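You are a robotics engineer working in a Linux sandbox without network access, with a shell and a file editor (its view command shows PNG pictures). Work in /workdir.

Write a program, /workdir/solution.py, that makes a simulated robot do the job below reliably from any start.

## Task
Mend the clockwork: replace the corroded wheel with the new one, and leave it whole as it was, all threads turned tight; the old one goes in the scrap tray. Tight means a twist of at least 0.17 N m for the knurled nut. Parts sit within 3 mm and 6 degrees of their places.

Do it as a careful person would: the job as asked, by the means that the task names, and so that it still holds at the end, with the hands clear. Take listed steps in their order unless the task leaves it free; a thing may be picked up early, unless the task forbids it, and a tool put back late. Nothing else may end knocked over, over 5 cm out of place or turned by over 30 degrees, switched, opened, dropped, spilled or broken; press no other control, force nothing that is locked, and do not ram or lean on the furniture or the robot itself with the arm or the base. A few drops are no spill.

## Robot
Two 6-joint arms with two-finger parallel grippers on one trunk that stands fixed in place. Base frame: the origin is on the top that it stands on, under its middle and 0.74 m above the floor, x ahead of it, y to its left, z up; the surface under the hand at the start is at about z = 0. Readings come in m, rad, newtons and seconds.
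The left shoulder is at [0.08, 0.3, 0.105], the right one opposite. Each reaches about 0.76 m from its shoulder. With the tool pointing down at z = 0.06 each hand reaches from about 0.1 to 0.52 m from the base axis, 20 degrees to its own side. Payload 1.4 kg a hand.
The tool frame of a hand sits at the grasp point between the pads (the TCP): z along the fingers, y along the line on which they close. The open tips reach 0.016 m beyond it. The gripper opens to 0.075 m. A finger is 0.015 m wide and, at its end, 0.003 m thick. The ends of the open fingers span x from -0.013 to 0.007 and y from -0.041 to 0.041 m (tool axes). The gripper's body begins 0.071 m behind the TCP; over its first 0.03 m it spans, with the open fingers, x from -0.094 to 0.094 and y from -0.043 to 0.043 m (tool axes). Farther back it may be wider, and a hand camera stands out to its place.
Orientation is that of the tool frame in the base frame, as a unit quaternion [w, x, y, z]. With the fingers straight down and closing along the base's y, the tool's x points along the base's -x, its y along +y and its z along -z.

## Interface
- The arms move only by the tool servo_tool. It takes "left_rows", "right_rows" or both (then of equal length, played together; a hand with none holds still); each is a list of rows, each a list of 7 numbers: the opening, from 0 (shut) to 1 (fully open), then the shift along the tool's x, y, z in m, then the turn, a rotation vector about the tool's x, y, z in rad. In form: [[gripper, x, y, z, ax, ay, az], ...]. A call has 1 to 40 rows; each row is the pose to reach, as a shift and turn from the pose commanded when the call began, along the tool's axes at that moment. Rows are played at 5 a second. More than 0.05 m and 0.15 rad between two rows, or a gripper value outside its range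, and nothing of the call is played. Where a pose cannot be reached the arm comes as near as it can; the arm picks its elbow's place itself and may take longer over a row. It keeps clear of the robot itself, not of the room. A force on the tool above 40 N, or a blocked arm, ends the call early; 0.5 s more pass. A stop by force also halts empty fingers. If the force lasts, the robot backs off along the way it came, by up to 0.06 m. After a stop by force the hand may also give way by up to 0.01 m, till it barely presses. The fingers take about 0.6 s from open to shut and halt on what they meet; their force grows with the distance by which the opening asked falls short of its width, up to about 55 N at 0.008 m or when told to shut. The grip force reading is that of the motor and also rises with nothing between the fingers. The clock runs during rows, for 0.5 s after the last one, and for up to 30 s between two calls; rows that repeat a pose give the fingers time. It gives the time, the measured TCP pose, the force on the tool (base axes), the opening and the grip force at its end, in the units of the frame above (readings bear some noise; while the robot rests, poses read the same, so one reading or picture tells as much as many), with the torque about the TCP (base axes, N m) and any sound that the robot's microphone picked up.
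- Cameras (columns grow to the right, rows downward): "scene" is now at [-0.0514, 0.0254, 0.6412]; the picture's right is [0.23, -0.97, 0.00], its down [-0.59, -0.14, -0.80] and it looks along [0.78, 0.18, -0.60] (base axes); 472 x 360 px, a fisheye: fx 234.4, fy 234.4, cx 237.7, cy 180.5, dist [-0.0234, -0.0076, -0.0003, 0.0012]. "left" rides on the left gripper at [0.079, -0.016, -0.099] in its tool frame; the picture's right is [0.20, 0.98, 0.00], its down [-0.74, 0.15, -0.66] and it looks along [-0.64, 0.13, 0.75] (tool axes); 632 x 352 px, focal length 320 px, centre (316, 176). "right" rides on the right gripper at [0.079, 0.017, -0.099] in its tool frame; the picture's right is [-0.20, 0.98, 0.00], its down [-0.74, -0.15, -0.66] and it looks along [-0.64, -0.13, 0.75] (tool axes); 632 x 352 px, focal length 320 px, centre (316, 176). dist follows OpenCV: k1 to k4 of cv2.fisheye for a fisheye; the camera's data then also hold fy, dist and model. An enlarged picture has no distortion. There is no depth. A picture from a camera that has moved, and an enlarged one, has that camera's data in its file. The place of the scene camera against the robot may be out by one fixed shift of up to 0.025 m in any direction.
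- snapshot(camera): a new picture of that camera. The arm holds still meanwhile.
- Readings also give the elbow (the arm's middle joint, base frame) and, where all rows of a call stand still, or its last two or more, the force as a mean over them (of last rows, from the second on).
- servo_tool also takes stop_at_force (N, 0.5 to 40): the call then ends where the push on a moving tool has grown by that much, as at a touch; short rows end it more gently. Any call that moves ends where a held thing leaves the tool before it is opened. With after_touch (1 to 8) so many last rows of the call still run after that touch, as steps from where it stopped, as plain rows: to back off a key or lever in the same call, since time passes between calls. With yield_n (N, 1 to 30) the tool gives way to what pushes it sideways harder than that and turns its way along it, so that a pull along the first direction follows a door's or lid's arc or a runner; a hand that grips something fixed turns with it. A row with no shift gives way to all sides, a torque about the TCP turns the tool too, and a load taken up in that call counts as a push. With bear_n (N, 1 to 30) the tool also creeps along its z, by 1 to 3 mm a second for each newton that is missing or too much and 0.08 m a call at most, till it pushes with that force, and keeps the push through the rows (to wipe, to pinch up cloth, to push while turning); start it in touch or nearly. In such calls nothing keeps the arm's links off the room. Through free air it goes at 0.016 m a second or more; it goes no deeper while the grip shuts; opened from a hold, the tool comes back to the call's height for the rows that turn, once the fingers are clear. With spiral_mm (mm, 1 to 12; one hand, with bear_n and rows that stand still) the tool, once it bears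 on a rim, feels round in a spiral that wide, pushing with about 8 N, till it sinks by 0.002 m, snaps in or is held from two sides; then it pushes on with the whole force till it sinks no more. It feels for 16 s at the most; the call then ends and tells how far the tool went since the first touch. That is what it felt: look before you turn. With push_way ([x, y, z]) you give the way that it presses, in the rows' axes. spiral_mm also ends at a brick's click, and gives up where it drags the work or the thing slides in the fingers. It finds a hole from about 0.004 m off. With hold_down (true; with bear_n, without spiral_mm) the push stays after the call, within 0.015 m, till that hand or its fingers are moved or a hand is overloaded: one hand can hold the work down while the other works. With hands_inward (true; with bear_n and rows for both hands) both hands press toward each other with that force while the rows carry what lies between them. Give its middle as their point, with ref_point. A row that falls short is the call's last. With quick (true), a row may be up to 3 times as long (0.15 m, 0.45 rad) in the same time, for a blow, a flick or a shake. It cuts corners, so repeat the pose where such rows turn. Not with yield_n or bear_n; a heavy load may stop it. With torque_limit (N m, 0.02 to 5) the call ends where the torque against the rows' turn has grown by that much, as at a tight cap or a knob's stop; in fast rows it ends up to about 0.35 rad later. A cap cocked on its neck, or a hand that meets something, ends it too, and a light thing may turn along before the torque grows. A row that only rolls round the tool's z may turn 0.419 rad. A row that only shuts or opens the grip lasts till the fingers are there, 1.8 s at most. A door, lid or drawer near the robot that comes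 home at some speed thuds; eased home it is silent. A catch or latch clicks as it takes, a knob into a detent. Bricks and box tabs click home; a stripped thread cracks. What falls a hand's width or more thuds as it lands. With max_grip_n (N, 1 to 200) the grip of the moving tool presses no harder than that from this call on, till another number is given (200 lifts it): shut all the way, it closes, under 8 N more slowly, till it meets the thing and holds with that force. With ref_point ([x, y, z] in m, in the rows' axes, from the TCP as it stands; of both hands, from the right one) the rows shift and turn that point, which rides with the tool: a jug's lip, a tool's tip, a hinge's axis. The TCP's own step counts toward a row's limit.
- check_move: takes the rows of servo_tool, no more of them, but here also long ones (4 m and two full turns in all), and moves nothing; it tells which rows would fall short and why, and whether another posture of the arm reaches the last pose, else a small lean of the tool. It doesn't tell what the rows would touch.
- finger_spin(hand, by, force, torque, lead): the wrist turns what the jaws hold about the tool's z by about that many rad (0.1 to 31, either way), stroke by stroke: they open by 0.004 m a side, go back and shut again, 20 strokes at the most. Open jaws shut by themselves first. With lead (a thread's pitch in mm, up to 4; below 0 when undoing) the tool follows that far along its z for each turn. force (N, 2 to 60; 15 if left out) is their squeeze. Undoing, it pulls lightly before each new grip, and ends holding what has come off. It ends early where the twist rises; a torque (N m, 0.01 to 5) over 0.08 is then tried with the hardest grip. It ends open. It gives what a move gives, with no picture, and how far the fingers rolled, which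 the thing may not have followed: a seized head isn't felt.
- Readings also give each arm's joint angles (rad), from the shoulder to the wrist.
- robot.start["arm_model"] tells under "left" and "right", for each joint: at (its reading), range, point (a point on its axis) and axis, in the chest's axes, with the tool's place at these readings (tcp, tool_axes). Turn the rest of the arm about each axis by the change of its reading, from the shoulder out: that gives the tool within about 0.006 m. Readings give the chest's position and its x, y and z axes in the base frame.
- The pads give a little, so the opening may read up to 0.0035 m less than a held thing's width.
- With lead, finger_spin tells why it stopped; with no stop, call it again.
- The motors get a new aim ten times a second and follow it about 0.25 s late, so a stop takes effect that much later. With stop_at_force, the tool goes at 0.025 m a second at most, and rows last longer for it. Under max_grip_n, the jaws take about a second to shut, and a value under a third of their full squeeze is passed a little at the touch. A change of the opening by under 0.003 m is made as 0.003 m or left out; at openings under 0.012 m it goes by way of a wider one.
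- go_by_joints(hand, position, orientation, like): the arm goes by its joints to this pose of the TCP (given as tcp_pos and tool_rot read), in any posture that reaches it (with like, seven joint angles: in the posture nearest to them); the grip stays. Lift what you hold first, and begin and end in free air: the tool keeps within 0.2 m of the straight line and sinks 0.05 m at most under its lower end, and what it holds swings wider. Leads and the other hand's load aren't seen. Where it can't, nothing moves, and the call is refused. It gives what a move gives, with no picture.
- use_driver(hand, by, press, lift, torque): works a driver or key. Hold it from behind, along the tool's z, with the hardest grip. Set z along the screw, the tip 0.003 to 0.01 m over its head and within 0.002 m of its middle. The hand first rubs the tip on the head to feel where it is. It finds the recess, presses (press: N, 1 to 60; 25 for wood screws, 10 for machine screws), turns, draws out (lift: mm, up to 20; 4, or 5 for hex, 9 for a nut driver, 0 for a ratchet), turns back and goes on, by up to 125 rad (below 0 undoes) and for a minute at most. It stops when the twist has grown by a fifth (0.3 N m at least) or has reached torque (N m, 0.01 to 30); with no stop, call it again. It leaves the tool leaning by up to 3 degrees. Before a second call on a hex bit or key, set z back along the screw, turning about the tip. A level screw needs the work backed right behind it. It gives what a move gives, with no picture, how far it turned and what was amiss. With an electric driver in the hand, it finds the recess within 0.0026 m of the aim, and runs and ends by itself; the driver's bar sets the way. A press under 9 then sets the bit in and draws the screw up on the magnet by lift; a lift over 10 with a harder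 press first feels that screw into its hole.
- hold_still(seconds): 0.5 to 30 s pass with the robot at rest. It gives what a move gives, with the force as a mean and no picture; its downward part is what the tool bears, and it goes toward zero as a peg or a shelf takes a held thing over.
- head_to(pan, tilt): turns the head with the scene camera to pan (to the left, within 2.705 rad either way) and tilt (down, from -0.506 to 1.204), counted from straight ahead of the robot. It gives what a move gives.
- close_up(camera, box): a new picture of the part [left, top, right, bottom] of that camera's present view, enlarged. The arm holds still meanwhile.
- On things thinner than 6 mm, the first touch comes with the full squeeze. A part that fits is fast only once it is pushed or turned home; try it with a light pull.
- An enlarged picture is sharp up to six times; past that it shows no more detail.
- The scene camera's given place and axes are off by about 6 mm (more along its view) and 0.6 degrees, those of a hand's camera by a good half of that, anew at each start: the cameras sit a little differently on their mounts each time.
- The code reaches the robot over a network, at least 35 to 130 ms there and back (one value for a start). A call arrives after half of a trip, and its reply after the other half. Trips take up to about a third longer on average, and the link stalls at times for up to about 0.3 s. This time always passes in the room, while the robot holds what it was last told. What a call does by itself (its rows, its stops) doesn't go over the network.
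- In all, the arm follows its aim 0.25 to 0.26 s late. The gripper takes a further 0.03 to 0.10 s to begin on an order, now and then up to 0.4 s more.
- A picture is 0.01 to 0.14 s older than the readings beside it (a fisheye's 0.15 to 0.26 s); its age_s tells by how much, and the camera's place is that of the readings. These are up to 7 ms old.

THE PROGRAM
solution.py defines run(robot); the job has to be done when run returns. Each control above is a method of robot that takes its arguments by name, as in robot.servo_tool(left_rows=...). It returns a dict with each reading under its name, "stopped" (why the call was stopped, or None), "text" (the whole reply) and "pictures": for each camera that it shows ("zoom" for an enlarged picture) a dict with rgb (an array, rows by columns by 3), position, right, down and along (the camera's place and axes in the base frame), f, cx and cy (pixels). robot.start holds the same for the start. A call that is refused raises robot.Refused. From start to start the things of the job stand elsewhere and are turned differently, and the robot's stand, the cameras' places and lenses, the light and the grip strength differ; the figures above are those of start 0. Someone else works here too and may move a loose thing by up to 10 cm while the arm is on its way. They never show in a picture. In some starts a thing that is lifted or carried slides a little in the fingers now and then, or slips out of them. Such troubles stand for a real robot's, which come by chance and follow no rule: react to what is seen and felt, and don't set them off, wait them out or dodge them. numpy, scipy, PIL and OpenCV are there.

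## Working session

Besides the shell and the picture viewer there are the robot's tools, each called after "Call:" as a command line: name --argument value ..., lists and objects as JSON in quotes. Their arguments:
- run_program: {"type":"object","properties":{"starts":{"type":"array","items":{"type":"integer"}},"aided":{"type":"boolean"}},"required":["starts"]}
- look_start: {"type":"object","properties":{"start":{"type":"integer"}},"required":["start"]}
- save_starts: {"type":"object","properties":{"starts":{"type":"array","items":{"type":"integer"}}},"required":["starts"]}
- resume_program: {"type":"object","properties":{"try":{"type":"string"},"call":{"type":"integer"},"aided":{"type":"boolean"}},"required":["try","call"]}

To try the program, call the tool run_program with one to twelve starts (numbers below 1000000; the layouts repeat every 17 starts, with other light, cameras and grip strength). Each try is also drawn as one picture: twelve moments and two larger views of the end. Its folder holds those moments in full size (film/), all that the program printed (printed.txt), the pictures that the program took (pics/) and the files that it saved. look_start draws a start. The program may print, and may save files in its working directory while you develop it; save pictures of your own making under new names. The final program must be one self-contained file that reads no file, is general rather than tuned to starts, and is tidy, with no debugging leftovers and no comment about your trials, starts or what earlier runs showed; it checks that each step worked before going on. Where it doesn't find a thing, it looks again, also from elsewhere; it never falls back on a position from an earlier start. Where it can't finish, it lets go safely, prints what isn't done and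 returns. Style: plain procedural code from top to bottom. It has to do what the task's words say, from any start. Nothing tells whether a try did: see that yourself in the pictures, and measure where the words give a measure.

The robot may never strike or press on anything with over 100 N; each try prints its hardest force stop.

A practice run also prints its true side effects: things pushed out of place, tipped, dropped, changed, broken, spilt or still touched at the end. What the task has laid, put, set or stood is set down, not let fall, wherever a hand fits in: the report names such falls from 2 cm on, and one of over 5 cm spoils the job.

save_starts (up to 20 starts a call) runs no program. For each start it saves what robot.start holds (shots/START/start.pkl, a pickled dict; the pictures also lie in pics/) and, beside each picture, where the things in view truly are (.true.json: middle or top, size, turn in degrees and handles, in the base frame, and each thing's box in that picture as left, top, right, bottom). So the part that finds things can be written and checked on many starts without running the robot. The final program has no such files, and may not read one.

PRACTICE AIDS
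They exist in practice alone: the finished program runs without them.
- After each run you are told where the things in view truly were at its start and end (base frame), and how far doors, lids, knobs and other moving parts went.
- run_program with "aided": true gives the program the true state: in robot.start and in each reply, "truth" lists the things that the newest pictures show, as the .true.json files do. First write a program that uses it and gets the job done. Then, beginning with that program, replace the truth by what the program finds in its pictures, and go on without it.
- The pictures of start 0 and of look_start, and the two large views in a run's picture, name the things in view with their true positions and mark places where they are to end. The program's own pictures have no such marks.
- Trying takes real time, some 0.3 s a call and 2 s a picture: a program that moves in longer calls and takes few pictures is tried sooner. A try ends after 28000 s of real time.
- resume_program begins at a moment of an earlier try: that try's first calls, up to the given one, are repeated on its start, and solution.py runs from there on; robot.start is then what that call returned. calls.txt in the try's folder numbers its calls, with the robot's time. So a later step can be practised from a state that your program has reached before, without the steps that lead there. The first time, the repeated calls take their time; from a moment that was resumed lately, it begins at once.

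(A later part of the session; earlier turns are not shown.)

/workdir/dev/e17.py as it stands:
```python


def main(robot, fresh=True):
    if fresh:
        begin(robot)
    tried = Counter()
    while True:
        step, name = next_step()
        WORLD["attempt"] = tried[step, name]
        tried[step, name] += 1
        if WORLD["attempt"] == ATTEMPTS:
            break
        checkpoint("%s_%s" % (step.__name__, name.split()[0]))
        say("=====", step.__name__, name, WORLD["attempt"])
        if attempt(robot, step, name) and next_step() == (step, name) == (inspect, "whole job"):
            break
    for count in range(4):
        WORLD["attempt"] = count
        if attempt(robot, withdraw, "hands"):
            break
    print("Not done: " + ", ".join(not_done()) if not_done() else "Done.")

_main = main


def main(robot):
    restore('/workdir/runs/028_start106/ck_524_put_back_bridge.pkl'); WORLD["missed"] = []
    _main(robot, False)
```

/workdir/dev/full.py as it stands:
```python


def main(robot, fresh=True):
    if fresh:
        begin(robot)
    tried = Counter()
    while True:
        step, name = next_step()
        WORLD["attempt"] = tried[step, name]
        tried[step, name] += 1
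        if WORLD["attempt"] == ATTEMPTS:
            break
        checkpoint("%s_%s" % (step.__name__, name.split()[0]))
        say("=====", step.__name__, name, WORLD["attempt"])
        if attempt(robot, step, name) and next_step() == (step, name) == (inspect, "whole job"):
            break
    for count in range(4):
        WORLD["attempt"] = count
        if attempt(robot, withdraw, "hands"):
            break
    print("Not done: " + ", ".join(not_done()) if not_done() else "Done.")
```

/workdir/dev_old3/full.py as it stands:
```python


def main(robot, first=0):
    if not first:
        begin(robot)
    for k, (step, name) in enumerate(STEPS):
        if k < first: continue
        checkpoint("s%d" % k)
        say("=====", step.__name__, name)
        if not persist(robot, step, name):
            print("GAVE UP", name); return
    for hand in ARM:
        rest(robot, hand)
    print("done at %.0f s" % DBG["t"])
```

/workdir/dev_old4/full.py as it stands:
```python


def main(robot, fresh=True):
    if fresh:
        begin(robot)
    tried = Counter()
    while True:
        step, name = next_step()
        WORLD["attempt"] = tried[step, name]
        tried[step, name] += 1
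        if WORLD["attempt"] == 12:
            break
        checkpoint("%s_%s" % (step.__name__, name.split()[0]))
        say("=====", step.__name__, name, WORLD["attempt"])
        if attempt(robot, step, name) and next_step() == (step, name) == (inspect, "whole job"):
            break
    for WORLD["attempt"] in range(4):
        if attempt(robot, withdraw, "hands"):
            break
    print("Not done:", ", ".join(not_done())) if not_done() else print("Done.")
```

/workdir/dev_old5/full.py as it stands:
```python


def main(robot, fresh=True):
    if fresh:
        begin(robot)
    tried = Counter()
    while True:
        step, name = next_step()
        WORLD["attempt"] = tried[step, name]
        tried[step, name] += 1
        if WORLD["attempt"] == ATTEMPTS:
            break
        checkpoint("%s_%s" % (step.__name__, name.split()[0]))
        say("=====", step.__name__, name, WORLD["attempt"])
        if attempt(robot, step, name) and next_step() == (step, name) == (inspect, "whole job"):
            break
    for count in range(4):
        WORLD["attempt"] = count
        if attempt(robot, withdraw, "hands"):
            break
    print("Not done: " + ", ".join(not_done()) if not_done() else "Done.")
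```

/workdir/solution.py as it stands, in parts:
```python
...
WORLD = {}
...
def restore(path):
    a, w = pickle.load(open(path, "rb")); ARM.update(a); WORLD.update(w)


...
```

```bash
cd /workdir/dev; cat plan.py; ls /workdir/runs/031_start134/ck* /workdir/runs/031_start143/ck* /workdir/runs/031_start135/ck*
```

```text
# ---------------------------------------------------------------- choosing a hand, a grip and a place

TRAVEL_Z = 0.14
LEANS = (0.0, 0.15, 0.3, 0.45, 0.6, -0.3)
SPINS = np.arange(24) * np.pi / 12


def wrapped(angle):
    return (angle + np.pi) % (2 * np.pi) - np.pi


def yaw_of(T):
    return np.arctan2(T[1, 0], T[0, 0])


def heading(W):
    """The way that the camera of a tool at W looks."""
    return np.arctan2(-W[0, 1], W[1, 1])


def from_base(hand, p):
    return np.asarray(p)[..., :2] - ARM[hand]["point"][0][:2]


def bearing(hand, p):
    return np.arctan2(*from_base(hand, p)[::-1])


def distance(hand, p):
    return np.linalg.norm(from_base(hand, p), axis=-1)


def raised(W, by):
    return frame((0, 0, by)) @ W


def backed(W, by):
    return W @ frame((0, 0, -by))


def by_attempt(choices):
    """The choices in an order that begins with another one at each attempt."""
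    k = WORLD["attempt"] % len(choices)
    return choices[k:] + choices[:k]


def seat(name):
    return WORLD["stand"] @ frame(SEAT[name])


def goal_of(name):
    return WORLD["tray"] if name == "old wheel" else seat(name)


def lowest(name, P):
    return apply(P, SHAPE[name]["surface"])[:, 2].min()


def opening(name):
    return SHAPE[name]["width"] + 0.014


def on_pin(name, P):
    return np.linalg.norm((P - seat(name))[:2, 3]) < 0.005


def on_stand(P):
    return np.all(np.abs(apply(inv(WORLD["stand"]) @ P, MIDDLE[:3, 3])[:2]) < (0.115, 0.065))


def buried(name):
    """Whether a part that has fallen into the movement lies under parts that can be taken off."""
    own = apply(WORLD["loose"][name], SHAPE[name]["surface"])
    for other in {*WORLD["fitted"]} - {"barrel"}:
        points = apply(WORLD["stand"] @ WORLD["fitted"][other], SHAPE[other]["surface"])
        near = np.linalg.norm((points - own.mean(0))[:, :2], axis=1) < SHAPE[name]["radius"] + 0.025 * (other == "bridge")
        if np.any(near & (points[:, 2] > own[:, 2].max())):
            return True
    return False


def clearance(name, P):
    """How far a part that stands at P has to rise to be free."""
    return seat(name)[2, 3] + SHAPE[name]["pin"] + 0.006 - lowest(name, P) if on_pin(name, P) else 0.03


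def overhead(hand, W, z=TRAVEL_Z, margin=0.04):
    """The pose W at height z, leant outward as little as the arm needs to reach it, or None."""
    x, y = unit(from_base(hand, W[:3, 3]))
    for lean in np.arange(0, 0.65, 0.1):
        H = frame((W[0, 3], W[1, 3], z), rot((y * lean, -x * lean, 0)) @ W[:3, :3])
        if hand in WORLD["held"]:
            name, B = WORLD["held"][hand]
            H = raised(H, max(0.11 - lowest(name, H @ B), 0))
        if joints_for(hand, H, margin) is not None:
            return H
    return None


def short_of(hand, W, back):
    """The pose W drawn back along the fingers. Once these are clear of the part it may lean, if the arm needs that."""
    W = backed(W, back)
    return W if back < 0.04 else need(overhead(hand, W, W[2, 3]), "it is out of reach")


def in_the_way(name, P):
    """Points on and under the stand and the other parts, which the gripper has to clear to take that part at P."""
    things = [(part, WORLD["stand"] @ B) for part, B in movement_parts(name)]
    things += [(SHAPE[other], Q) for other, Q in WORLD["loose"].items() if other != name]
    points = np.vstack([apply(Q, part["surface"]) for part, Q in things]
                       + [apply(WORLD["stand"], oblong(0.11, 0.06, 0.026, 30, 16)[:, :3])])
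    apart = np.linalg.norm(points[:, :2] - P[:2, 3], axis=1)
    own = SHAPE[name]["radius"] + 0.002 if on_pin(name, P) else 0.0
    points = np.vstack([points[(apart > own) & (apart < 0.2)] - (0, 0, down) for down in (0, 0.02, 0.04, 0.06)])
    return points[points[:, 2] > lowest(name, P) + 0.002]


def clutter(P):
    """Points over the places near a part at P where the table is taken up by things of unknown height."""
    cells = GRID[::5, ::5][~(WORLD["bare"] | taken_up(0.015))[::5, ::5]]
    cells = cells[np.linalg.norm(cells - P[:2, 3], axis=1) < 0.2]
    return np.vstack([np.c_[cells, np.full(len(cells), z)] for z in (0.015, 0.045, 0.11)])


def touches(W, width, points):
    """How many of the points lie in or close to the gripper, open by that width, at W."""
    x, y, z = apply(inv(W), points).T
    up = 0.018 - z
    fingers = (up > 0) & (x < 0.012) & (x > -0.0135 - 0.87 * up) & (np.abs(y) < width / 2 + 0.007 + 0.35 * up)
    return np.sum(fingers & (z > -0.063) | (z <= -0.063) & (np.abs(x) < 0.105) & (np.abs(y) < 0.055))


def lowest_corner(W, width):
    corners = np.array([(0.005, width / 2 + 0.003, 0.016), (-0.0085, width / 2 + 0.003, 0.016), (0.105, 0.055, -0.063),
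                        (-0.105, 0.055, -0.063)])
    return apply(W, np.r_[corners, corners * (1, -1, 1)])[:, 2].min()


def cramped(hand, W):
    """Whether a low tool at W would meet the foot of its own arm or the trunk."""
    p = W[:3, 3] - ARM[hand]["error"][6:]
    aside = ARM[hand]["side"] * wrapped(heading(W) - bearing(hand, p))
    foot = 0.105 if 0.5 < aside < 1.0 else 0.16 if abs(aside) > 0.75 else 0.19
    trunk = 0.115 if -0.1 < aside < 1.0 else 0.15
    return p[2] < 0.09 and (distance(hand, p) < foot or np.linalg.norm(p[:2]) < trunk)


def usual_hold(name, lean, spin=0.0, under=False):
    """Pose of a part in the tool's frame when it is taken with that lean, by its top or by its underside."""
    grasp = frame((0, 0, SHAPE[name]["pads"][under]), rot((np.pi * under, 0, 0)))
    return inv(grasp @ pointing((0, 0, 0.004 * min(abs(lean), 0.6)), spin, lean) @ frame((0.002, 0, -0.01)))


def in_reach(hand, name, P, W, margin):
    """Whether the arm gets down to the tool pose W, and up from there with the part that is at P."""
    return (all(joints_for(hand, raised(W, up), margin) is not None for up in (clearance(name, P), 0))
            and overhead(hand, W) is not None)


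def tool_for(hand, name, P, B, margin=0.04, ways=None):
    """A tool pose within reach at which the part, held at B, stands at P, or None. Round parts may head any of the ways."""
    if distance(hand, P[:3, 3]) > 0.57:
        return None
    if ways is None:
        asides = np.array(by_attempt([0, 0.4, -0.4, 0.8, -0.8]) + [1.2, -1.2, 1.6, -1.6])
        ways = bearing(hand, P[:3, 3]) + ARM[hand]["side"] * asides
    points = in_the_way(name, P)
    for spin in [0.0] if name == "bridge" else ways - heading(P @ inv(B)):
        W = flat(*P[:3, 3], spin) @ frame(-P[:3, 3]) @ P @ inv(B)
        if not cramped(hand, W) and not touches(W, opening(name), points) and in_reach(hand, name, P, W, margin):
            return W
    return None


def tool_below(hand, P):
    """The tool pose, headed about as the tool now is, at which the part that it holds stands at P."""
    name, B = WORLD["held"][hand]
    ways = heading(true_tool(hand)) + np.array([0, 0.15, -0.15, 0.3, -0.3, 0.5, -0.5])
    return need(tool_for(hand, name, P, B, 0.02, ways), "the place is out of reach")


def suits(hand, name, B, margin):
    """Whether a part that is held at B can go straight to where it belongs."""
    if B[2, 2] > -0.75 or name == "bridge" and abs(B[1, 0]) < 0.95:
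        return False
    return tool_for(hand, name, goal_of(name), B, margin) is not None


def good_holds(name):
    """The hands, leans and spins of the holds from which a part can go straight to where it belongs."""
    hands = nut_grip(name)[:1] if name in NUTS else ARM
    return [(hand, lean, spin) for lean in LEANS for hand in hands for spin in SPINS[[6, 18] if name == "bridge" else [0]]
            if suits(hand, name, usual_hold(name, lean, spin), 0.09)]


def grips(name, P):
    """The hands and tool poses within reach for taking a part at P, the handiest first."""
    good, hard, soft, floor = good_holds(name), in_the_way(name, P), clutter(P), lowest(name, P)
    rng, options = np.random.default_rng(WORLD["attempt"]), []
    for under, lean, spin in product((False, True), LEANS + (1.07, -1.07) * (name in NUTS), SPINS):
        W = P @ inv(usual_hold(name, lean, spin, under))
        if W[2, 2] > -0.55 or lowest_corner(W, opening(name)) < floor or under and name == "bridge" and abs(np.sin(spin)) > 0.3:
            continue
        touched = touches(W, opening(name), hard)
        missed = sum(np.linalg.norm(untwist(inv(W) @ M) * (25, 25, 25, 1, 1, 1)) < 0.6 for M in WORLD["missed"].get(name, ()))
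        cost = (np.arccos(-W[2, 2].clip(-1)) ** 2 + lean ** 2 + 0.5 * under + 1.5 * (touched > 0) + 0.02 * touched + 0.3 * missed
                + min(0.002 * touches(W, opening(name), soft), 0.1) + 0.08 * WORLD["attempt"] * rng.random())
        for hand in ARM:
            far, aside = distance(hand, P[:3, 3]), wrapped(heading(W) - bearing(hand, P[:3, 3]))
            relay = under or (hand, lean, spin * (name == "bridge")) not in good
            if far < 0.6:
                options.append((cost + 0.06 * aside ** 2 + 0.3 * cramped(hand, W) + 0.8 * relay
                                + 0.5 * max(far, distance(hand, goal_of(name)[:3, 3])), hand, W))
    options.sort(key=lambda option: option[0])
    return ((hand, W) for _, hand, W in options if in_reach(hand, name, P, W, 0.07))


def footprint(name):
    """Circles (x, radius) that cover a part."""
    if name == "bridge":
        return [(0.0, 0.04)] + [(x, 0.014) for x in (-0.09, -0.065, -0.04, 0.04, 0.065, 0.09)]
    return [(0.0, SHAPE[name]["radius"])]


def way_out(name):
    """The level step that takes a loose part farthest from what hems it in."""
    P = WORLD["loose"][name]
    points = np.vstack([in_the_way(name, P), clutter(P), (1, 1, 0)])[:, :2]
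    circles = [(apply(P @ MIDDLE, (x, 0, 0)), r) for x, r in footprint(name)]
    steps = 0.035 * np.c_[np.cos(SPINS), np.sin(SPINS), 0 * SPINS]
    merit = 0.004 * WORLD["attempt"] * np.random.default_rng(WORLD["attempt"]).random(len(steps))
    for k, t in product(range(len(steps)), (0.15, 0.3, 0.6, 1.0)):
        gaps = [np.linalg.norm(points - (middle + t * steps[k])[:2], axis=1).min() - r for middle, r in circles]
        merit[k] += min(*gaps, 0.025) - 0.02 * abs(P[0, 3] + steps[k, 0] - 0.27)
    return steps[merit.argmax()]


def fingertips(name, step):
    """The hands and tool poses within reach that put shut fingers on top of a loose part to drag it, the best first."""
    P = WORLD["loose"][name]
    own, points, options = apply(P, SHAPE[name]["surface"]), in_the_way(name, P), []
    own = own[np.linalg.norm(own - P[:3, 3], axis=1) < 0.04]
    top = own[own[:, 2] > own[:, 2].max() - 0.0015].mean(0)
    for hand, lean, way in product(ARM, LEANS, SPINS):
        W = pointing(top, way, lean) @ frame((0.002, 0, -0.016))
        touched = sum(touches(frame(t * step) @ W, 0.0, points) for t in (0, 0.5, 1))
        options.append((0.05 * touched + lean ** 2 + 0.06 * wrapped(way - bearing(hand, top)) ** 2 + distance(hand, top), hand, W))
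    options.sort(key=lambda option: option[0])
    return ((hand, W) for _, hand, W in options
            if in_reach(hand, name, P, W, 0.07) and joints_for(hand, frame(step) @ W, 0.07) is not None)


def under_parts(margin):
    """Mask of the cells that the loose parts cover."""
    mask = np.zeros(GRID.shape[:2], bool)
    for name, P in WORLD["loose"].items():
        for x, r in footprint(name):
            mask |= np.linalg.norm(GRID - apply(P @ MIDDLE, (x, 0, 0))[:2], axis=2) < r + margin
    return mask


def taken_up(margin):
    """Mask of the cells that the stand and the loose parts cover."""
    local = apply(inv(WORLD["stand"]), np.dstack([GRID, np.zeros(GRID.shape[:2])]))
    return (np.abs(local[..., :2]) < np.add((0.115, 0.065), margin)).all(2) | under_parts(margin)


def stance(name, B):
    """How a part that is held at B is set on the table: level, or if held side on, so tilted that it tips level."""
    if abs(B[2, 2]) > 0.75:
        return np.eye(4) if B[2, 2] < 0 else raised(FLIP, -lowest(name, FLIP))
    return inv(usual_hold(name, 0.5 * np.sign(B[0, 2] * B[2, 2]), 0.0, bool(B[2, 2] > 0))) @ B


def room_in(mask, spots):
    """How far each of the spots is from the edge of a mask of the table."""
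    room = cv2.distanceTransform(np.pad(mask, 1).astype(np.uint8), cv2.DIST_L2, 5) * CELL
    i, j = np.clip(np.round((spots - GRID[0, 0]) / CELL).astype(int) + 1, 0, np.array(room.shape) - 1).T
    return room[i, j]


def free_place(hand):
    """A pose on the bare table for the part in this hand, from which it can be brought to where it belongs."""
    name, B = WORLD["held"][hand]
    bare = WORLD["bare"] & ~taken_up(0.0) & (np.linalg.norm(GRID - WORLD["tray"][:2, 3], axis=2) > 0.08)
    known = WORLD["bare"] | taken_up(0.015)
    spots = GRID[::6, ::6].reshape(-1, 2)
    out, radius, options = from_base(hand, spots), distance(hand, spots), []
    inner = np.min([distance(other, spots) for other in ARM] + [np.linalg.norm(spots, axis=1)], 0)
    for turn in (0, 0.5, -0.5, 1, -1, 1.5, -1.5) if name == "bridge" else (0,):
        way = np.arctan2(out[:, 1], out[:, 0]) + turn
        yaw = way - heading(inv(B))
        gap = np.min([room_in(bare, spots + x * np.c_[np.cos(yaw), np.sin(yaw)]) - r for x, r in footprint(name)], 0)
        round_hand = room_in(known, spots + 0.055 * np.c_[np.cos(way), np.sin(way)])
        cost = (np.linalg.norm(spots - goal_of(name)[:2, 3], axis=1) + 6 * np.maximum(0.035 - gap, 0) + 0.02 * abs(turn)
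                + 3 * np.maximum(0.055 - round_hand, 0) + 2 * np.maximum(radius - 0.34, 0)
                + 3 * np.maximum(0.24 - inner, 0) + 3 * np.maximum(spots[:, 0] - 0.36, 0))
        options += list(np.c_[cost, spots, yaw][(gap > 0.016) & (radius < 0.44) & (inner > 0.18)])
    good, places = good_holds(name)[:4], []
    for _, x, y, yaw in sorted(options, key=lambda option: option[0])[:400]:
        P = flat(x, y, 0, yaw) @ stance(name, B)
        if tool_for(hand, name, P, B, 0.12) is not None:
            places.append(P)
            if any(tool_for(other, name, flat(x, y, 0, yaw), usual_hold(name, lean, spin), 0.12) is not None
                   for other, lean, spin in good):
                return P
    return need(next(iter(places), None), "there is no room to set it down")


def nut_pose(name, yaw, lean, rise):
    return flat(*seat(name)[:3, 3] + (0, 0, rise), yaw) @ inv(usual_hold(name, lean))


def nut_grip(name, hands=("left", "right")):
    """The hand, the lean and the range of headings that give the longest strokes on a nut."""
    P, best = seat(name), (0.0, None)
    for hand in hands:
        ahead, far = bearing(hand, P[:3, 3]), distance(hand, P[:3, 3])
        for lean in LEANS[:4] if far < 0.52 else ():
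            span = 0.0
            while span < 1.99 and all(joints_for(hand, nut_pose(name, ahead + s, lean, rise), margin) is not None
                                      for s, rise, margin in ((span + 0.1, 0.02, 0.01), (-span - 0.1, 0.008, 0.05))):
                span += 0.1
            if span - lean - far > best[0] and tool_for(hand, name, P, usual_hold(name, lean), 0.07) is not None:
                best = (span - lean - far, (hand, lean, ahead - span, ahead + span))
            if span > 1.7:
                break
    return need(best[1], "it is out of reach")


def vantages(point):
    """The hands and tool poses from which their cameras see a point on the table."""
    for hand in sorted(ARM, key=lambda hand: distance(hand, point)):
        for aside in by_attempt([0.0, 0.8, -0.8, 1.5, -1.5]) if distance(hand, point) < 0.62 else ():
            way = bearing(hand, point) + aside * ARM[hand]["side"]
            out = from_base(hand, point) - 0.04 * np.array([np.cos(way), np.sin(way)])
            p = np.minimum(ARM[hand]["point"][0][:2] + unit(out) * min(np.linalg.norm(out), 0.35), (0.35, 1))
            W = overhead(hand, pointing((*p, 0), np.arctan2(*(point[:2] - p)[::-1])))
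            if W is not None:
                yield hand, W


def meeting(giver, taker):
    """A level tool pose at which one hand holds out a part, top first, so that the other can take it, or None."""
    name, B = WORLD["held"][giver]
    side = ARM[giver]["side"]
    for yaw in by_attempt([0.0, 0.15, -0.15]) + [0.3, -0.3, 0.45, -0.45, 0.6, -0.6]:
        R = (pointing((0, 0, 0), yaw - side * np.pi / 2, np.pi / 2) @ flat(0, 0, 0, side * np.pi / 2))[:3, :3]
        G = frame((0.22, 0.02 * side, 0.22), tipping(R @ B[:3, 2], R[:, 2]) @ R)
        W = crosswise(name, G @ B)
        if all(joints_for(hand, T, 0.12) is not None for hand, T in ((giver, G), (taker, W), (taker, backed(W, 0.07)))):
            return G
    return None


def crosswise(name, P):
    """The tool pose, camera below, that takes by its top a part which is held out at P."""
    return P @ inv(usual_hold(name, 0.0, np.arctan2(P[2, 1], P[2, 0])))
/workdir/runs/031_start134/ck_0_search_new.pkl
/workdir/runs/031_start134/ck_117_park_first.pkl
/workdir/runs/031_start134/ck_129_park_first.pkl
/workdir/runs/031_start134/ck_138_search_first.pkl
/workdir/runs/031_start134/ck_14_take_off_second.pkl
/workdir/runs/031_start134/ck_153_park_first.pkl
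/workdir/runs/031_start134/ck_164_park_first.pkl
/workdir/runs/031_start134/ck_181_park_first.pkl
/workdir/runs/031_start134/ck_195_park_first.pkl
/workdir/runs/031_start134/ck_207_park_first.pkl
/workdir/runs/031_start134/ck_222_park_first.pkl
/workdir/runs/031_start134/ck_236_park_first.pkl
/workdir/runs/031_start134/ck_251_park_first.pkl
/workdir/runs/031_start134/ck_261_park_first.pkl
/workdir/runs/031_start134/ck_276_search_first.pkl
/workdir/runs/031_start134/ck_334_park_first.pkl
/workdir/runs/031_start134/ck_344_search_first.pkl
/workdir/runs/031_start134/ck_51_take_off_first.pkl
/workdir/runs/031_start134/ck_81_search_first.pkl
/workdir/runs/031_start134/ck_95_take_off_bridge.pkl
/workdir/runs/031_start135/ck_0_search_new.pkl
/workdir/runs/031_start135/ck_101_take_off_bridge.pkl
/workdir/runs/031_start135/ck_123_take_off_escape.pkl
/workdir/runs/031_start135/ck_139_search_escape.pkl
/workdir/runs/031_start135/ck_16_take_off_second.pkl
/workdir/runs/031_start135/ck_242_search_escape.pkl
/workdir/runs/031_start135/ck_337_search_escape.pkl
/workdir/runs/031_start135/ck_441_search_escape.pkl
/workdir/runs/031_start135/ck_455_park_escape.pkl
/workdir/runs/031_start135/ck_465_park_escape.pkl
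/workdir/runs/031_start135/ck_475_park_escape.pkl
/workdir/runs/031_start135/ck_485_park_escape.pkl
/workdir/runs/031_start135/ck_495_park_escape.pkl
/workdir/runs/031_start135/ck_505_park_escape.pkl
/workdir/runs/031_start135/ck_514_park_escape.pkl
/workdir/runs/031_start135/ck_525_park_escape.pkl
/workdir/runs/031_start135/ck_536_park_escape.pkl
/workdir/runs/031_start135/ck_53_take_off_first.pkl
/workdir/runs/031_start135/ck_547_park_escape.pkl
/workdir/runs/031_start135/ck_558_park_escape.pkl
/workdir/runs/031_start135/ck_569_park_escape.pkl
/workdir/runs/031_start135/ck_87_search_first.pkl
/workdir/runs/031_start143/ck_0_search_new.pkl
/workdir/runs/031_start143/ck_117_take_off_escape.pkl
/workdir/runs/031_start143/ck_130_search_escape.pkl
/workdir/runs/031_start143/ck_151_take_off_escape.pkl
/workdir/runs/031_start143/ck_15_take_off_second.pkl
/workdir/runs/031_start143/ck_174_take_off_third.pkl
/workdir/runs/031_start143/ck_192_search_third.pkl
/workdir/runs/031_start143/ck_216_scrap_old.pkl
/workdir/runs/031_start143/ck_233_search_old.pkl
/workdir/runs/031_start143/ck_286_scrap_old.pkl
/workdir/runs/031_start143/ck_311_put_back_new.pkl
/workdir/runs/031_start143/ck_370_put_back_third.pkl
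/workdir/runs/031_start143/ck_418_put_back_escape.pkl
/workdir/runs/031_start143/ck_465_put_back_bridge.pkl
/workdir/runs/031_start143/ck_518_put_back_first.pkl
/workdir/runs/031_start143/ck_537_search_first.pkl
/workdir/runs/031_start143/ck_54_take_off_first.pkl
/workdir/runs/031_start143/ck_606_search_first.pkl
/workdir/runs/031_start143/ck_658_search_first.pkl
/workdir/runs/031_start143/ck_672_take_off_bridge.pkl
/workdir/runs/031_start143/ck_693_park_first.pkl
/workdir/runs/031_start143/ck_697_search_first.pkl
/workdir/runs/031_start143/ck_771_park_first.pkl
/workdir/runs/031_start143/ck_781_park_first.pkl
/workdir/runs/031_start143/ck_785_search_first.pkl
/workdir/runs/031_start143/ck_804_park_first.pkl
/workdir/runs/031_start143/ck_807_search_first.pkl
/workdir/runs/031_start143/ck_876_search_first.pkl
/workdir/runs/031_start143/ck_895_park_first.pkl
/workdir/runs/031_start143/ck_905_park_first.pkl
/workdir/runs/031_start143/ck_916_park_first.pkl
/workdir/runs/031_start143/ck_920_search_first.pkl
/workdir/runs/031_start143/ck_934_park_first.pkl
/workdir/runs/031_start143/ck_944_park_first.pkl
/workdir/runs/031_start143/ck_948_search_first.pkl
/workdir/runs/031_start143/ck_94_take_off_bridge.pkl
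/workdir/runs/031_start143/ck_962_park_first.pkl
/workdir/runs/031_start143/ck_972_park_first.pkl
/workdir/runs/031_start143/ck_983_park_first.pkl
/workdir/runs/031_start143/ck_987_search_first.pkl
```

```bash
cd /workdir/dev; cat > rs <<'EOF'
#!/bin/sh
cd /workdir/dev
cat > e16.py <<EOT

_main = main


def main(robot):
    restore('$1'); WORLD["missed"] = {}; WORLD.setdefault("missing", {})
    _main(robot, False)
EOT
cat full.py e16.py > e17.py; ./mk e17.py
EOF
chmod +x rs; ./rs /workdir/runs/031_start134/ck_117_park_first.pkl; tail -12 ../solution.py; grep -n "=====\|MISHAP" ../runs/031_start134/trace.txt | head -40
```

```text
    for count in range(4):
        WORLD["attempt"] = count
        if attempt(robot, withdraw, "hands"):
            break
    print("Not done: " + ", ".join(not_done()) if not_done() else "Done.")

_main = main


def main(robot):
    restore('/workdir/runs/031_start134/ck_117_park_first.pkl'); WORLD["missed"] = {}; WORLD.setdefault("missing", {})
    _main(robot, False)
1:[0 0s] ===== search new wheel 0
12:[14 9s] ===== take_off second nut 0
42:[51 114s] ===== take_off first nut 0
66:[80 185s] MISHAP first nut x
67:[81 186s] ===== search first nut 0
77:[95 203s] ===== take_off bridge 0
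91:[117 236s] ===== park first nut 0
101:[129 254s] MISHAP first nut the arm was stopped
102:[129 254s] ===== park first nut 1
113:[138 273s] MISHAP first nut it is not where it was
114:[138 273s] ===== search first nut 1
127:[153 293s] ===== park first nut 2
140:[164 317s] MISHAP first nut the fingers do not get round it
141:[164 317s] ===== park first nut 3
160:[181 329s] MISHAP first nut the fingers do not get round it
161:[181 329s] ===== park first nut 4
177:[195 346s] MISHAP first nut the fingers do not get round it
178:[195 346s] ===== park first nut 5
192:[207 360s] MISHAP first nut the fingers do not get round it
193:[207 360s] ===== park first nut 6
210:[222 372s] MISHAP first nut the fingers do not get round it
211:[222 372s] ===== park first nut 7
227:[236 385s] MISHAP first nut the fingers do not get round it
228:[236 385s] ===== park first nut 8
245:[251 400s] MISHAP first nut the fingers do not get round it
246:[251 400s] ===== park first nut 9
258:[261 414s] MISHAP first nut something is in the way
259:[261 414s] ===== park first nut 10
276:[276 434s] MISHAP first nut it is not where it was
277:[276 434s] ===== search first nut 2
324:[334 598s] ===== park first nut 11
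336:[344 624s] MISHAP first nut it is not where it was
337:[344 624s] ===== search first nut 3
```

Call:
resume_program --try "031_start134" --call 117

```text
start 134: the program ran to its end; ended at 909 s after 690 calls; force stops 1, the hardest at 40 N; side effects: none; picture: runs/032_start134/film.png
truly, at the start (base frame, m): movement stand middle [0.203, 0.06, 0.048], turned -21.0 degrees; spring barrel middle [0.17, 0.085, 0.043], turned -21.0 degrees; escape wheel middle [0.249, 0.033, 0.066], turned -21.0 degrees; new wheel middle [0.191, -0.094, 0.013], turned 62.0 degrees; dial bridge middle [0.203, 0.06, 0.09], turned -21.0 degrees; knurled nut middle [0.12, 0.091, 0.091], turned -21.0 degrees; knurled nut middle [0.285, 0.029, 0.091], turned -21.0 degrees; corroded wheel middle [0.19, 0.052, 0.052], turned -21.0 degrees; movement scrap top [0.445, 0.28, 0.004], turned -90.0 degrees; scrap tray middle [0.445, 0.28, 0.011], turned -90.0 degrees; peg board middle [0.323, -0.191, 0.012], turned -98.0 degrees; dinner candle middle [0.45, 0.45, 0.038], turned -90.0 degrees; short candle cup middle [0.34, 0.465, 0.018], turned -90.0 degrees; dinner candle middle [0.45, 0.51, 0.038], turned -90.0 degrees; lens board middle [0.35, -0.51, 0.037], turned 0.0 degrees; card carrier middle [0.44, -0.51, 0.029], turned 0.0 degrees
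truly, at the end (base frame, m): movement stand middle [0.203, 0.059, 0.048], turned -21.0 degrees; spring barrel middle [0.17, 0.084, 0.043], turned -22.0 degrees; third wheel middle [0.227, 0.057, 0.059], turned -11.0 degrees; escape wheel middle [0.25, 0.032, 0.066], turned -25.0 degrees; new wheel middle [0.19, 0.051, 0.052], turned 49.0 degrees; dial bridge middle [0.202, 0.059, 0.09], turned -21.0 degrees; knurled nut middle [0.12, 0.09, 0.091], turned -79.0 degrees; knurled nut middle [0.285, 0.028, 0.091], turned -160.0 degrees; corroded wheel middle [0.448, 0.285, 0.017], turned 42.0 degrees; movement scrap top [0.445, 0.28, 0.004], turned -90.0 degrees; eye hood middle [0.249, -0.51, 0.031], turned 0.0 degrees; drip pan middle [0.24, 0.461, 0.005], turned -90.0 degrees; drip pan middle [0.24, 0.543, 0.005], turned -90.0 degrees; dividing fin middle [0.24, -0.65, 0.03], turned -90.0 degrees; lens board middle [0.35, -0.51, 0.037], turned 0.0 degrees; short candle cup middle [0.34, 0.465, 0.018], turned -90.0 degrees
first nut: the arm was stopped
first nut: the fingers do not get round it
new wheel: it is not where it was
bridge: the stand is not where it was
Done.
```

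```bash
cd /workdir/dev; sed -n 1,60p ../runs/032_start134/trace.txt | cut -c1-220; grep -n "MISHAP\|=====" ../runs/032_start134/trace.txt; ./rs /workdir/runs/031_start135/ck_455_park_escape.pkl
```

```text
[0 0s] ===== park first nut 0
[2 238s] check_move left hand would fall short: row 7, 8, 9 (row 7: joint 6 at its end (1 is at the shoulder); short by 0.012 m and 1.292 rad; no clear posture reaches the last pose from here; it does with the tool turne
[3 238s] check_move left hand would fall short: row 9 (row 9: the arm would meet the robot's body; short by 0.017 m and 0.0 rad; no clear posture reaches the last pose from here; it does with the tool turned by [0.14, 0.
[4 238s] check_move every row is in reach
[4 238s] take first nut left [ 0.0047  0.      0.0198  2.1418 -1.6435 -0.6625] aside -2.47
[7 242s] v001 first nut  s 0.60 n 266 d [ 0.8  1.8 -0.2] [-0.1 -0.  11.2]
[9 245s] v002 first nut  s 0.64 n 265 d [ 1.1 -0.1  0.7] [ 0.2 -0.2  0.3]
[10 246s] STOPPED servo_tool stopped in row 2 (left hand): the force on the tool passed its limit at 40 N (the readings are from after the stop); the commanded pose is now the measured one
[10 246s] servo_tool stops so far: 1, the hardest at 40 N | stopped in row 2 (left hand): the force on the tool passed its limit at 40 N (the readings are from after the stop); the commanded pose is now the measured one
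[10 246s] MISHAP first nut the arm was stopped
[10 246s] ===== park first nut 1
[11 248s] servo_tool stops so far: 1, the hardest at 40 N
[12 248s] check_move left hand would fall short: row 3 (row 3: the arm would meet the robot's body; short by 0.009 m and 0.0 rad; no clear posture reaches the last pose from here; it does with the tool turned by [0.227, 
[13 248s] check_move left hand would fall short: row 3 (row 3: the arm would meet the robot's body; short by 0.031 m and 0.0 rad; no clear posture reaches the last pose from here; it does with the tool turned by [0.175, 
[14 248s] check_move left hand would fall short: row 3 (row 3: the arm would meet the robot's body; short by 0.015 m and 0.0 rad; no clear posture reaches the last pose from here; it does with the tool turned by [0.192, 
[15 248s] check_move every row is in reach
[15 248s] take first nut left [ 0.0047 -0.      0.0198  1.8793 -1.8793 -0.5813] aside -2.51
[16 249s] servo_tool stops so far: 1, the hardest at 40 N
[17 250s] servo_tool stops so far: 1, the hardest at 40 N
[18 250s] v003 first nut  s 0.57 n 266 d [-1.  -0.3 -0.6] [-0.3  0.2 10.8]
[19 253s] servo_tool stops so far: 1, the hardest at 40 N
[20 253s] v004 first nut  s 0.65 n 265 d [ 1.1 -0.2  0.4] [ 0.2 -0.1  0.4]
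[21 254s] servo_tool stops so far: 1, the hardest at 40 N
[22 254s] v005 first nut  s 0.61 n 264 d [0.6 0.1 0.3] [-0.  -0.2 11.2]
[23 256s] servo_tool stops so far: 1, the hardest at 40 N
[24 256s] v006 first nut  s 0.62 n 250 d [-0.6  0.2  0.7] [ 0.1  0.2 11.2]
[24 256s] MISHAP first nut the fingers do not get round it
[24 256s] ===== drag_clear first nut 0
[25 257s] servo_tool stops so far: 1, the hardest at 40 N
[26 257s] check_move left hand would fall short: row 7, 8, 9 (row 7: joint 6 at its end (1 is at the shoulder); short by 0.013 m and 3.142 rad; another posture of the arm reaches the last pose)
[27 257s] check_move left hand would fall short: row 8, 9, 10, 11 (row 8: joint 6 at its end (1 is at the shoulder); short by 0.011 m and 2.688 rad; another posture of the arm reaches the last pose)
[28 257s] check_move left hand would fall short: row 8, 9, 10 (row 8: joint 6 at its end (1 is at the shoulder); short by 0.014 m and 2.88 rad; another posture of the arm reaches the last pose)
[29 257s] check_move left hand would fall short: row 7, 8, 9, 10 (row 7: joint 6 at its end (1 is at the shoulder); short by 0.011 m and 3.002 rad; another posture of the arm reaches the last pose)
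[30 257s] check_move left hand would fall short: row 7, 8, 9, 10, 11 (row 7: joint 6 at its end (1 is at the shoulder); short by 0.009 m and 2.81 rad; another posture of the arm reaches the last pose)
[31 257s] check_move left hand would fall short: row 8, 9, 10, 11 (row 8: joint 6 at its end (1 is at the shoulder); short by 0.011 m and 2.688 rad; another posture of the arm reaches the last pose)
[32 257s] check_move left hand would fall short: row 8, 9, 10, 11, 12 (row 8: joint 6 at its end (1 is at the shoulder); short by 0.009 m and 2.531 rad; another posture of the arm reaches the last pose)
[33 257s] check_move every row is in reach
[34 261s] servo_tool stops so far: 1, the hardest at 40 N
[35 261s] v007 stand left s 0.59 n 1040 d [-0.5  3.  -0.2] [0.5 0.3 0.3]
[36 261s] v008 first nut  s 0.64 n 266 d [0.1 0.4 0.6] [ 0.6 -0.3 -0.2]
[37 265s] servo_tool stops so far: 1, the hardest at 40 N
[37 265s] drag first nut left [-0.0175  0.0303  0.    ] [0.1337 0.108  0.0674]
[38 266s] servo_tool stops so far: 1, the hardest at 40 N
[39 267s] servo_tool stops so far: 1, the hardest at 40 N
[39 267s] down left stand-frame [-76.5  19.6  69.7] lag [-0.4 -1.4  6.4] tilt [-11.8  11.5] q6 0.28 M [-0.02  0.   -0.01] w 0.0
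[40 269s] servo_tool stops so far: 1, the hardest at 40 N
[40 269s] dragged left stand-frame [-103.8   41.5   64.2] lag [-0.2 -1.5  0.8] tilt [-12.2  12. ] q6 0.29 M [ 0.02  0.02 -0.01] w 0.0
[41 271s] servo_tool stops so far: 1, the hardest at 40 N
[42 272s] servo_tool stops so far: 1, the hardest at 40 N
[42 272s] ===== search first nut 0
[43 275s] servo_tool stops so far: 1, the hardest at 40 N
[44 276s] head_to stops so far: 1, the hardest at 40 N
[52 276s] v009 head stand  s 0.64 n 1097 d [-1.   0.8 -0.1] [   0.2   -0.2 -179.1]
[52 276s] audit escape wheel 0.64 185
[52 276s] audit third wheel 0.64 203
[52 276s] audit old wheel 0.62 215
[52 276s] search first nut last [0.1365 0.1083 0.0356] suspects [[0.241, 0.063], [0.294, 0.044], [0.185, 0.065], [0.23, 0.615], [0.138, 0.097], [0.348, 0.03], [0.098, 0.66]]
[53 276s] check_move every row is in reach
[54 283s] servo_tool stops so far: 1, the hardest at 40 N
[56 283s] v010 id 0.65 first nut left s 0.71 n 254 d [-0.1  1.   2.4] [ 0.  -0.8 22.2]
1:[0 0s] ===== park first nut 0
10:[10 246s] MISHAP first nut the arm was stopped
11:[10 246s] ===== park first nut 1
27:[24 256s] MISHAP first nut the fingers do not get round it
28:[24 256s] ===== drag_clear first nut 0
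50:[42 272s] ===== search first nut 0
62:[56 283s] ===== park first nut 2
119:[107 354s] ===== take_off escape wheel 0
147:[129 373s] ===== take_off third wheel 0
175:[151 392s] ===== scrap old wheel 0
207:[177 414s] ===== put_back new wheel 0
216:[184 423s] MISHAP new wheel it is not where it was
217:[184 423s] ===== search new wheel 0
227:[199 435s] ===== put_back new wheel 1
278:[241 464s] ===== put_back third wheel 0
353:[303 505s] ===== put_back escape wheel 0
410:[349 534s] ===== put_back bridge 0
450:[380 566s] MISHAP bridge the stand is not where it was
452:[381 568s] ===== inspect movement 0
460:[392 573s] ===== park bridge 0
475:[402 586s] ===== put_back bridge 1
551:[455 636s] ===== put_back first nut 0
654:[526 742s] ===== put_back second nut 0
857:[679 899s] ===== inspect whole job 0
```

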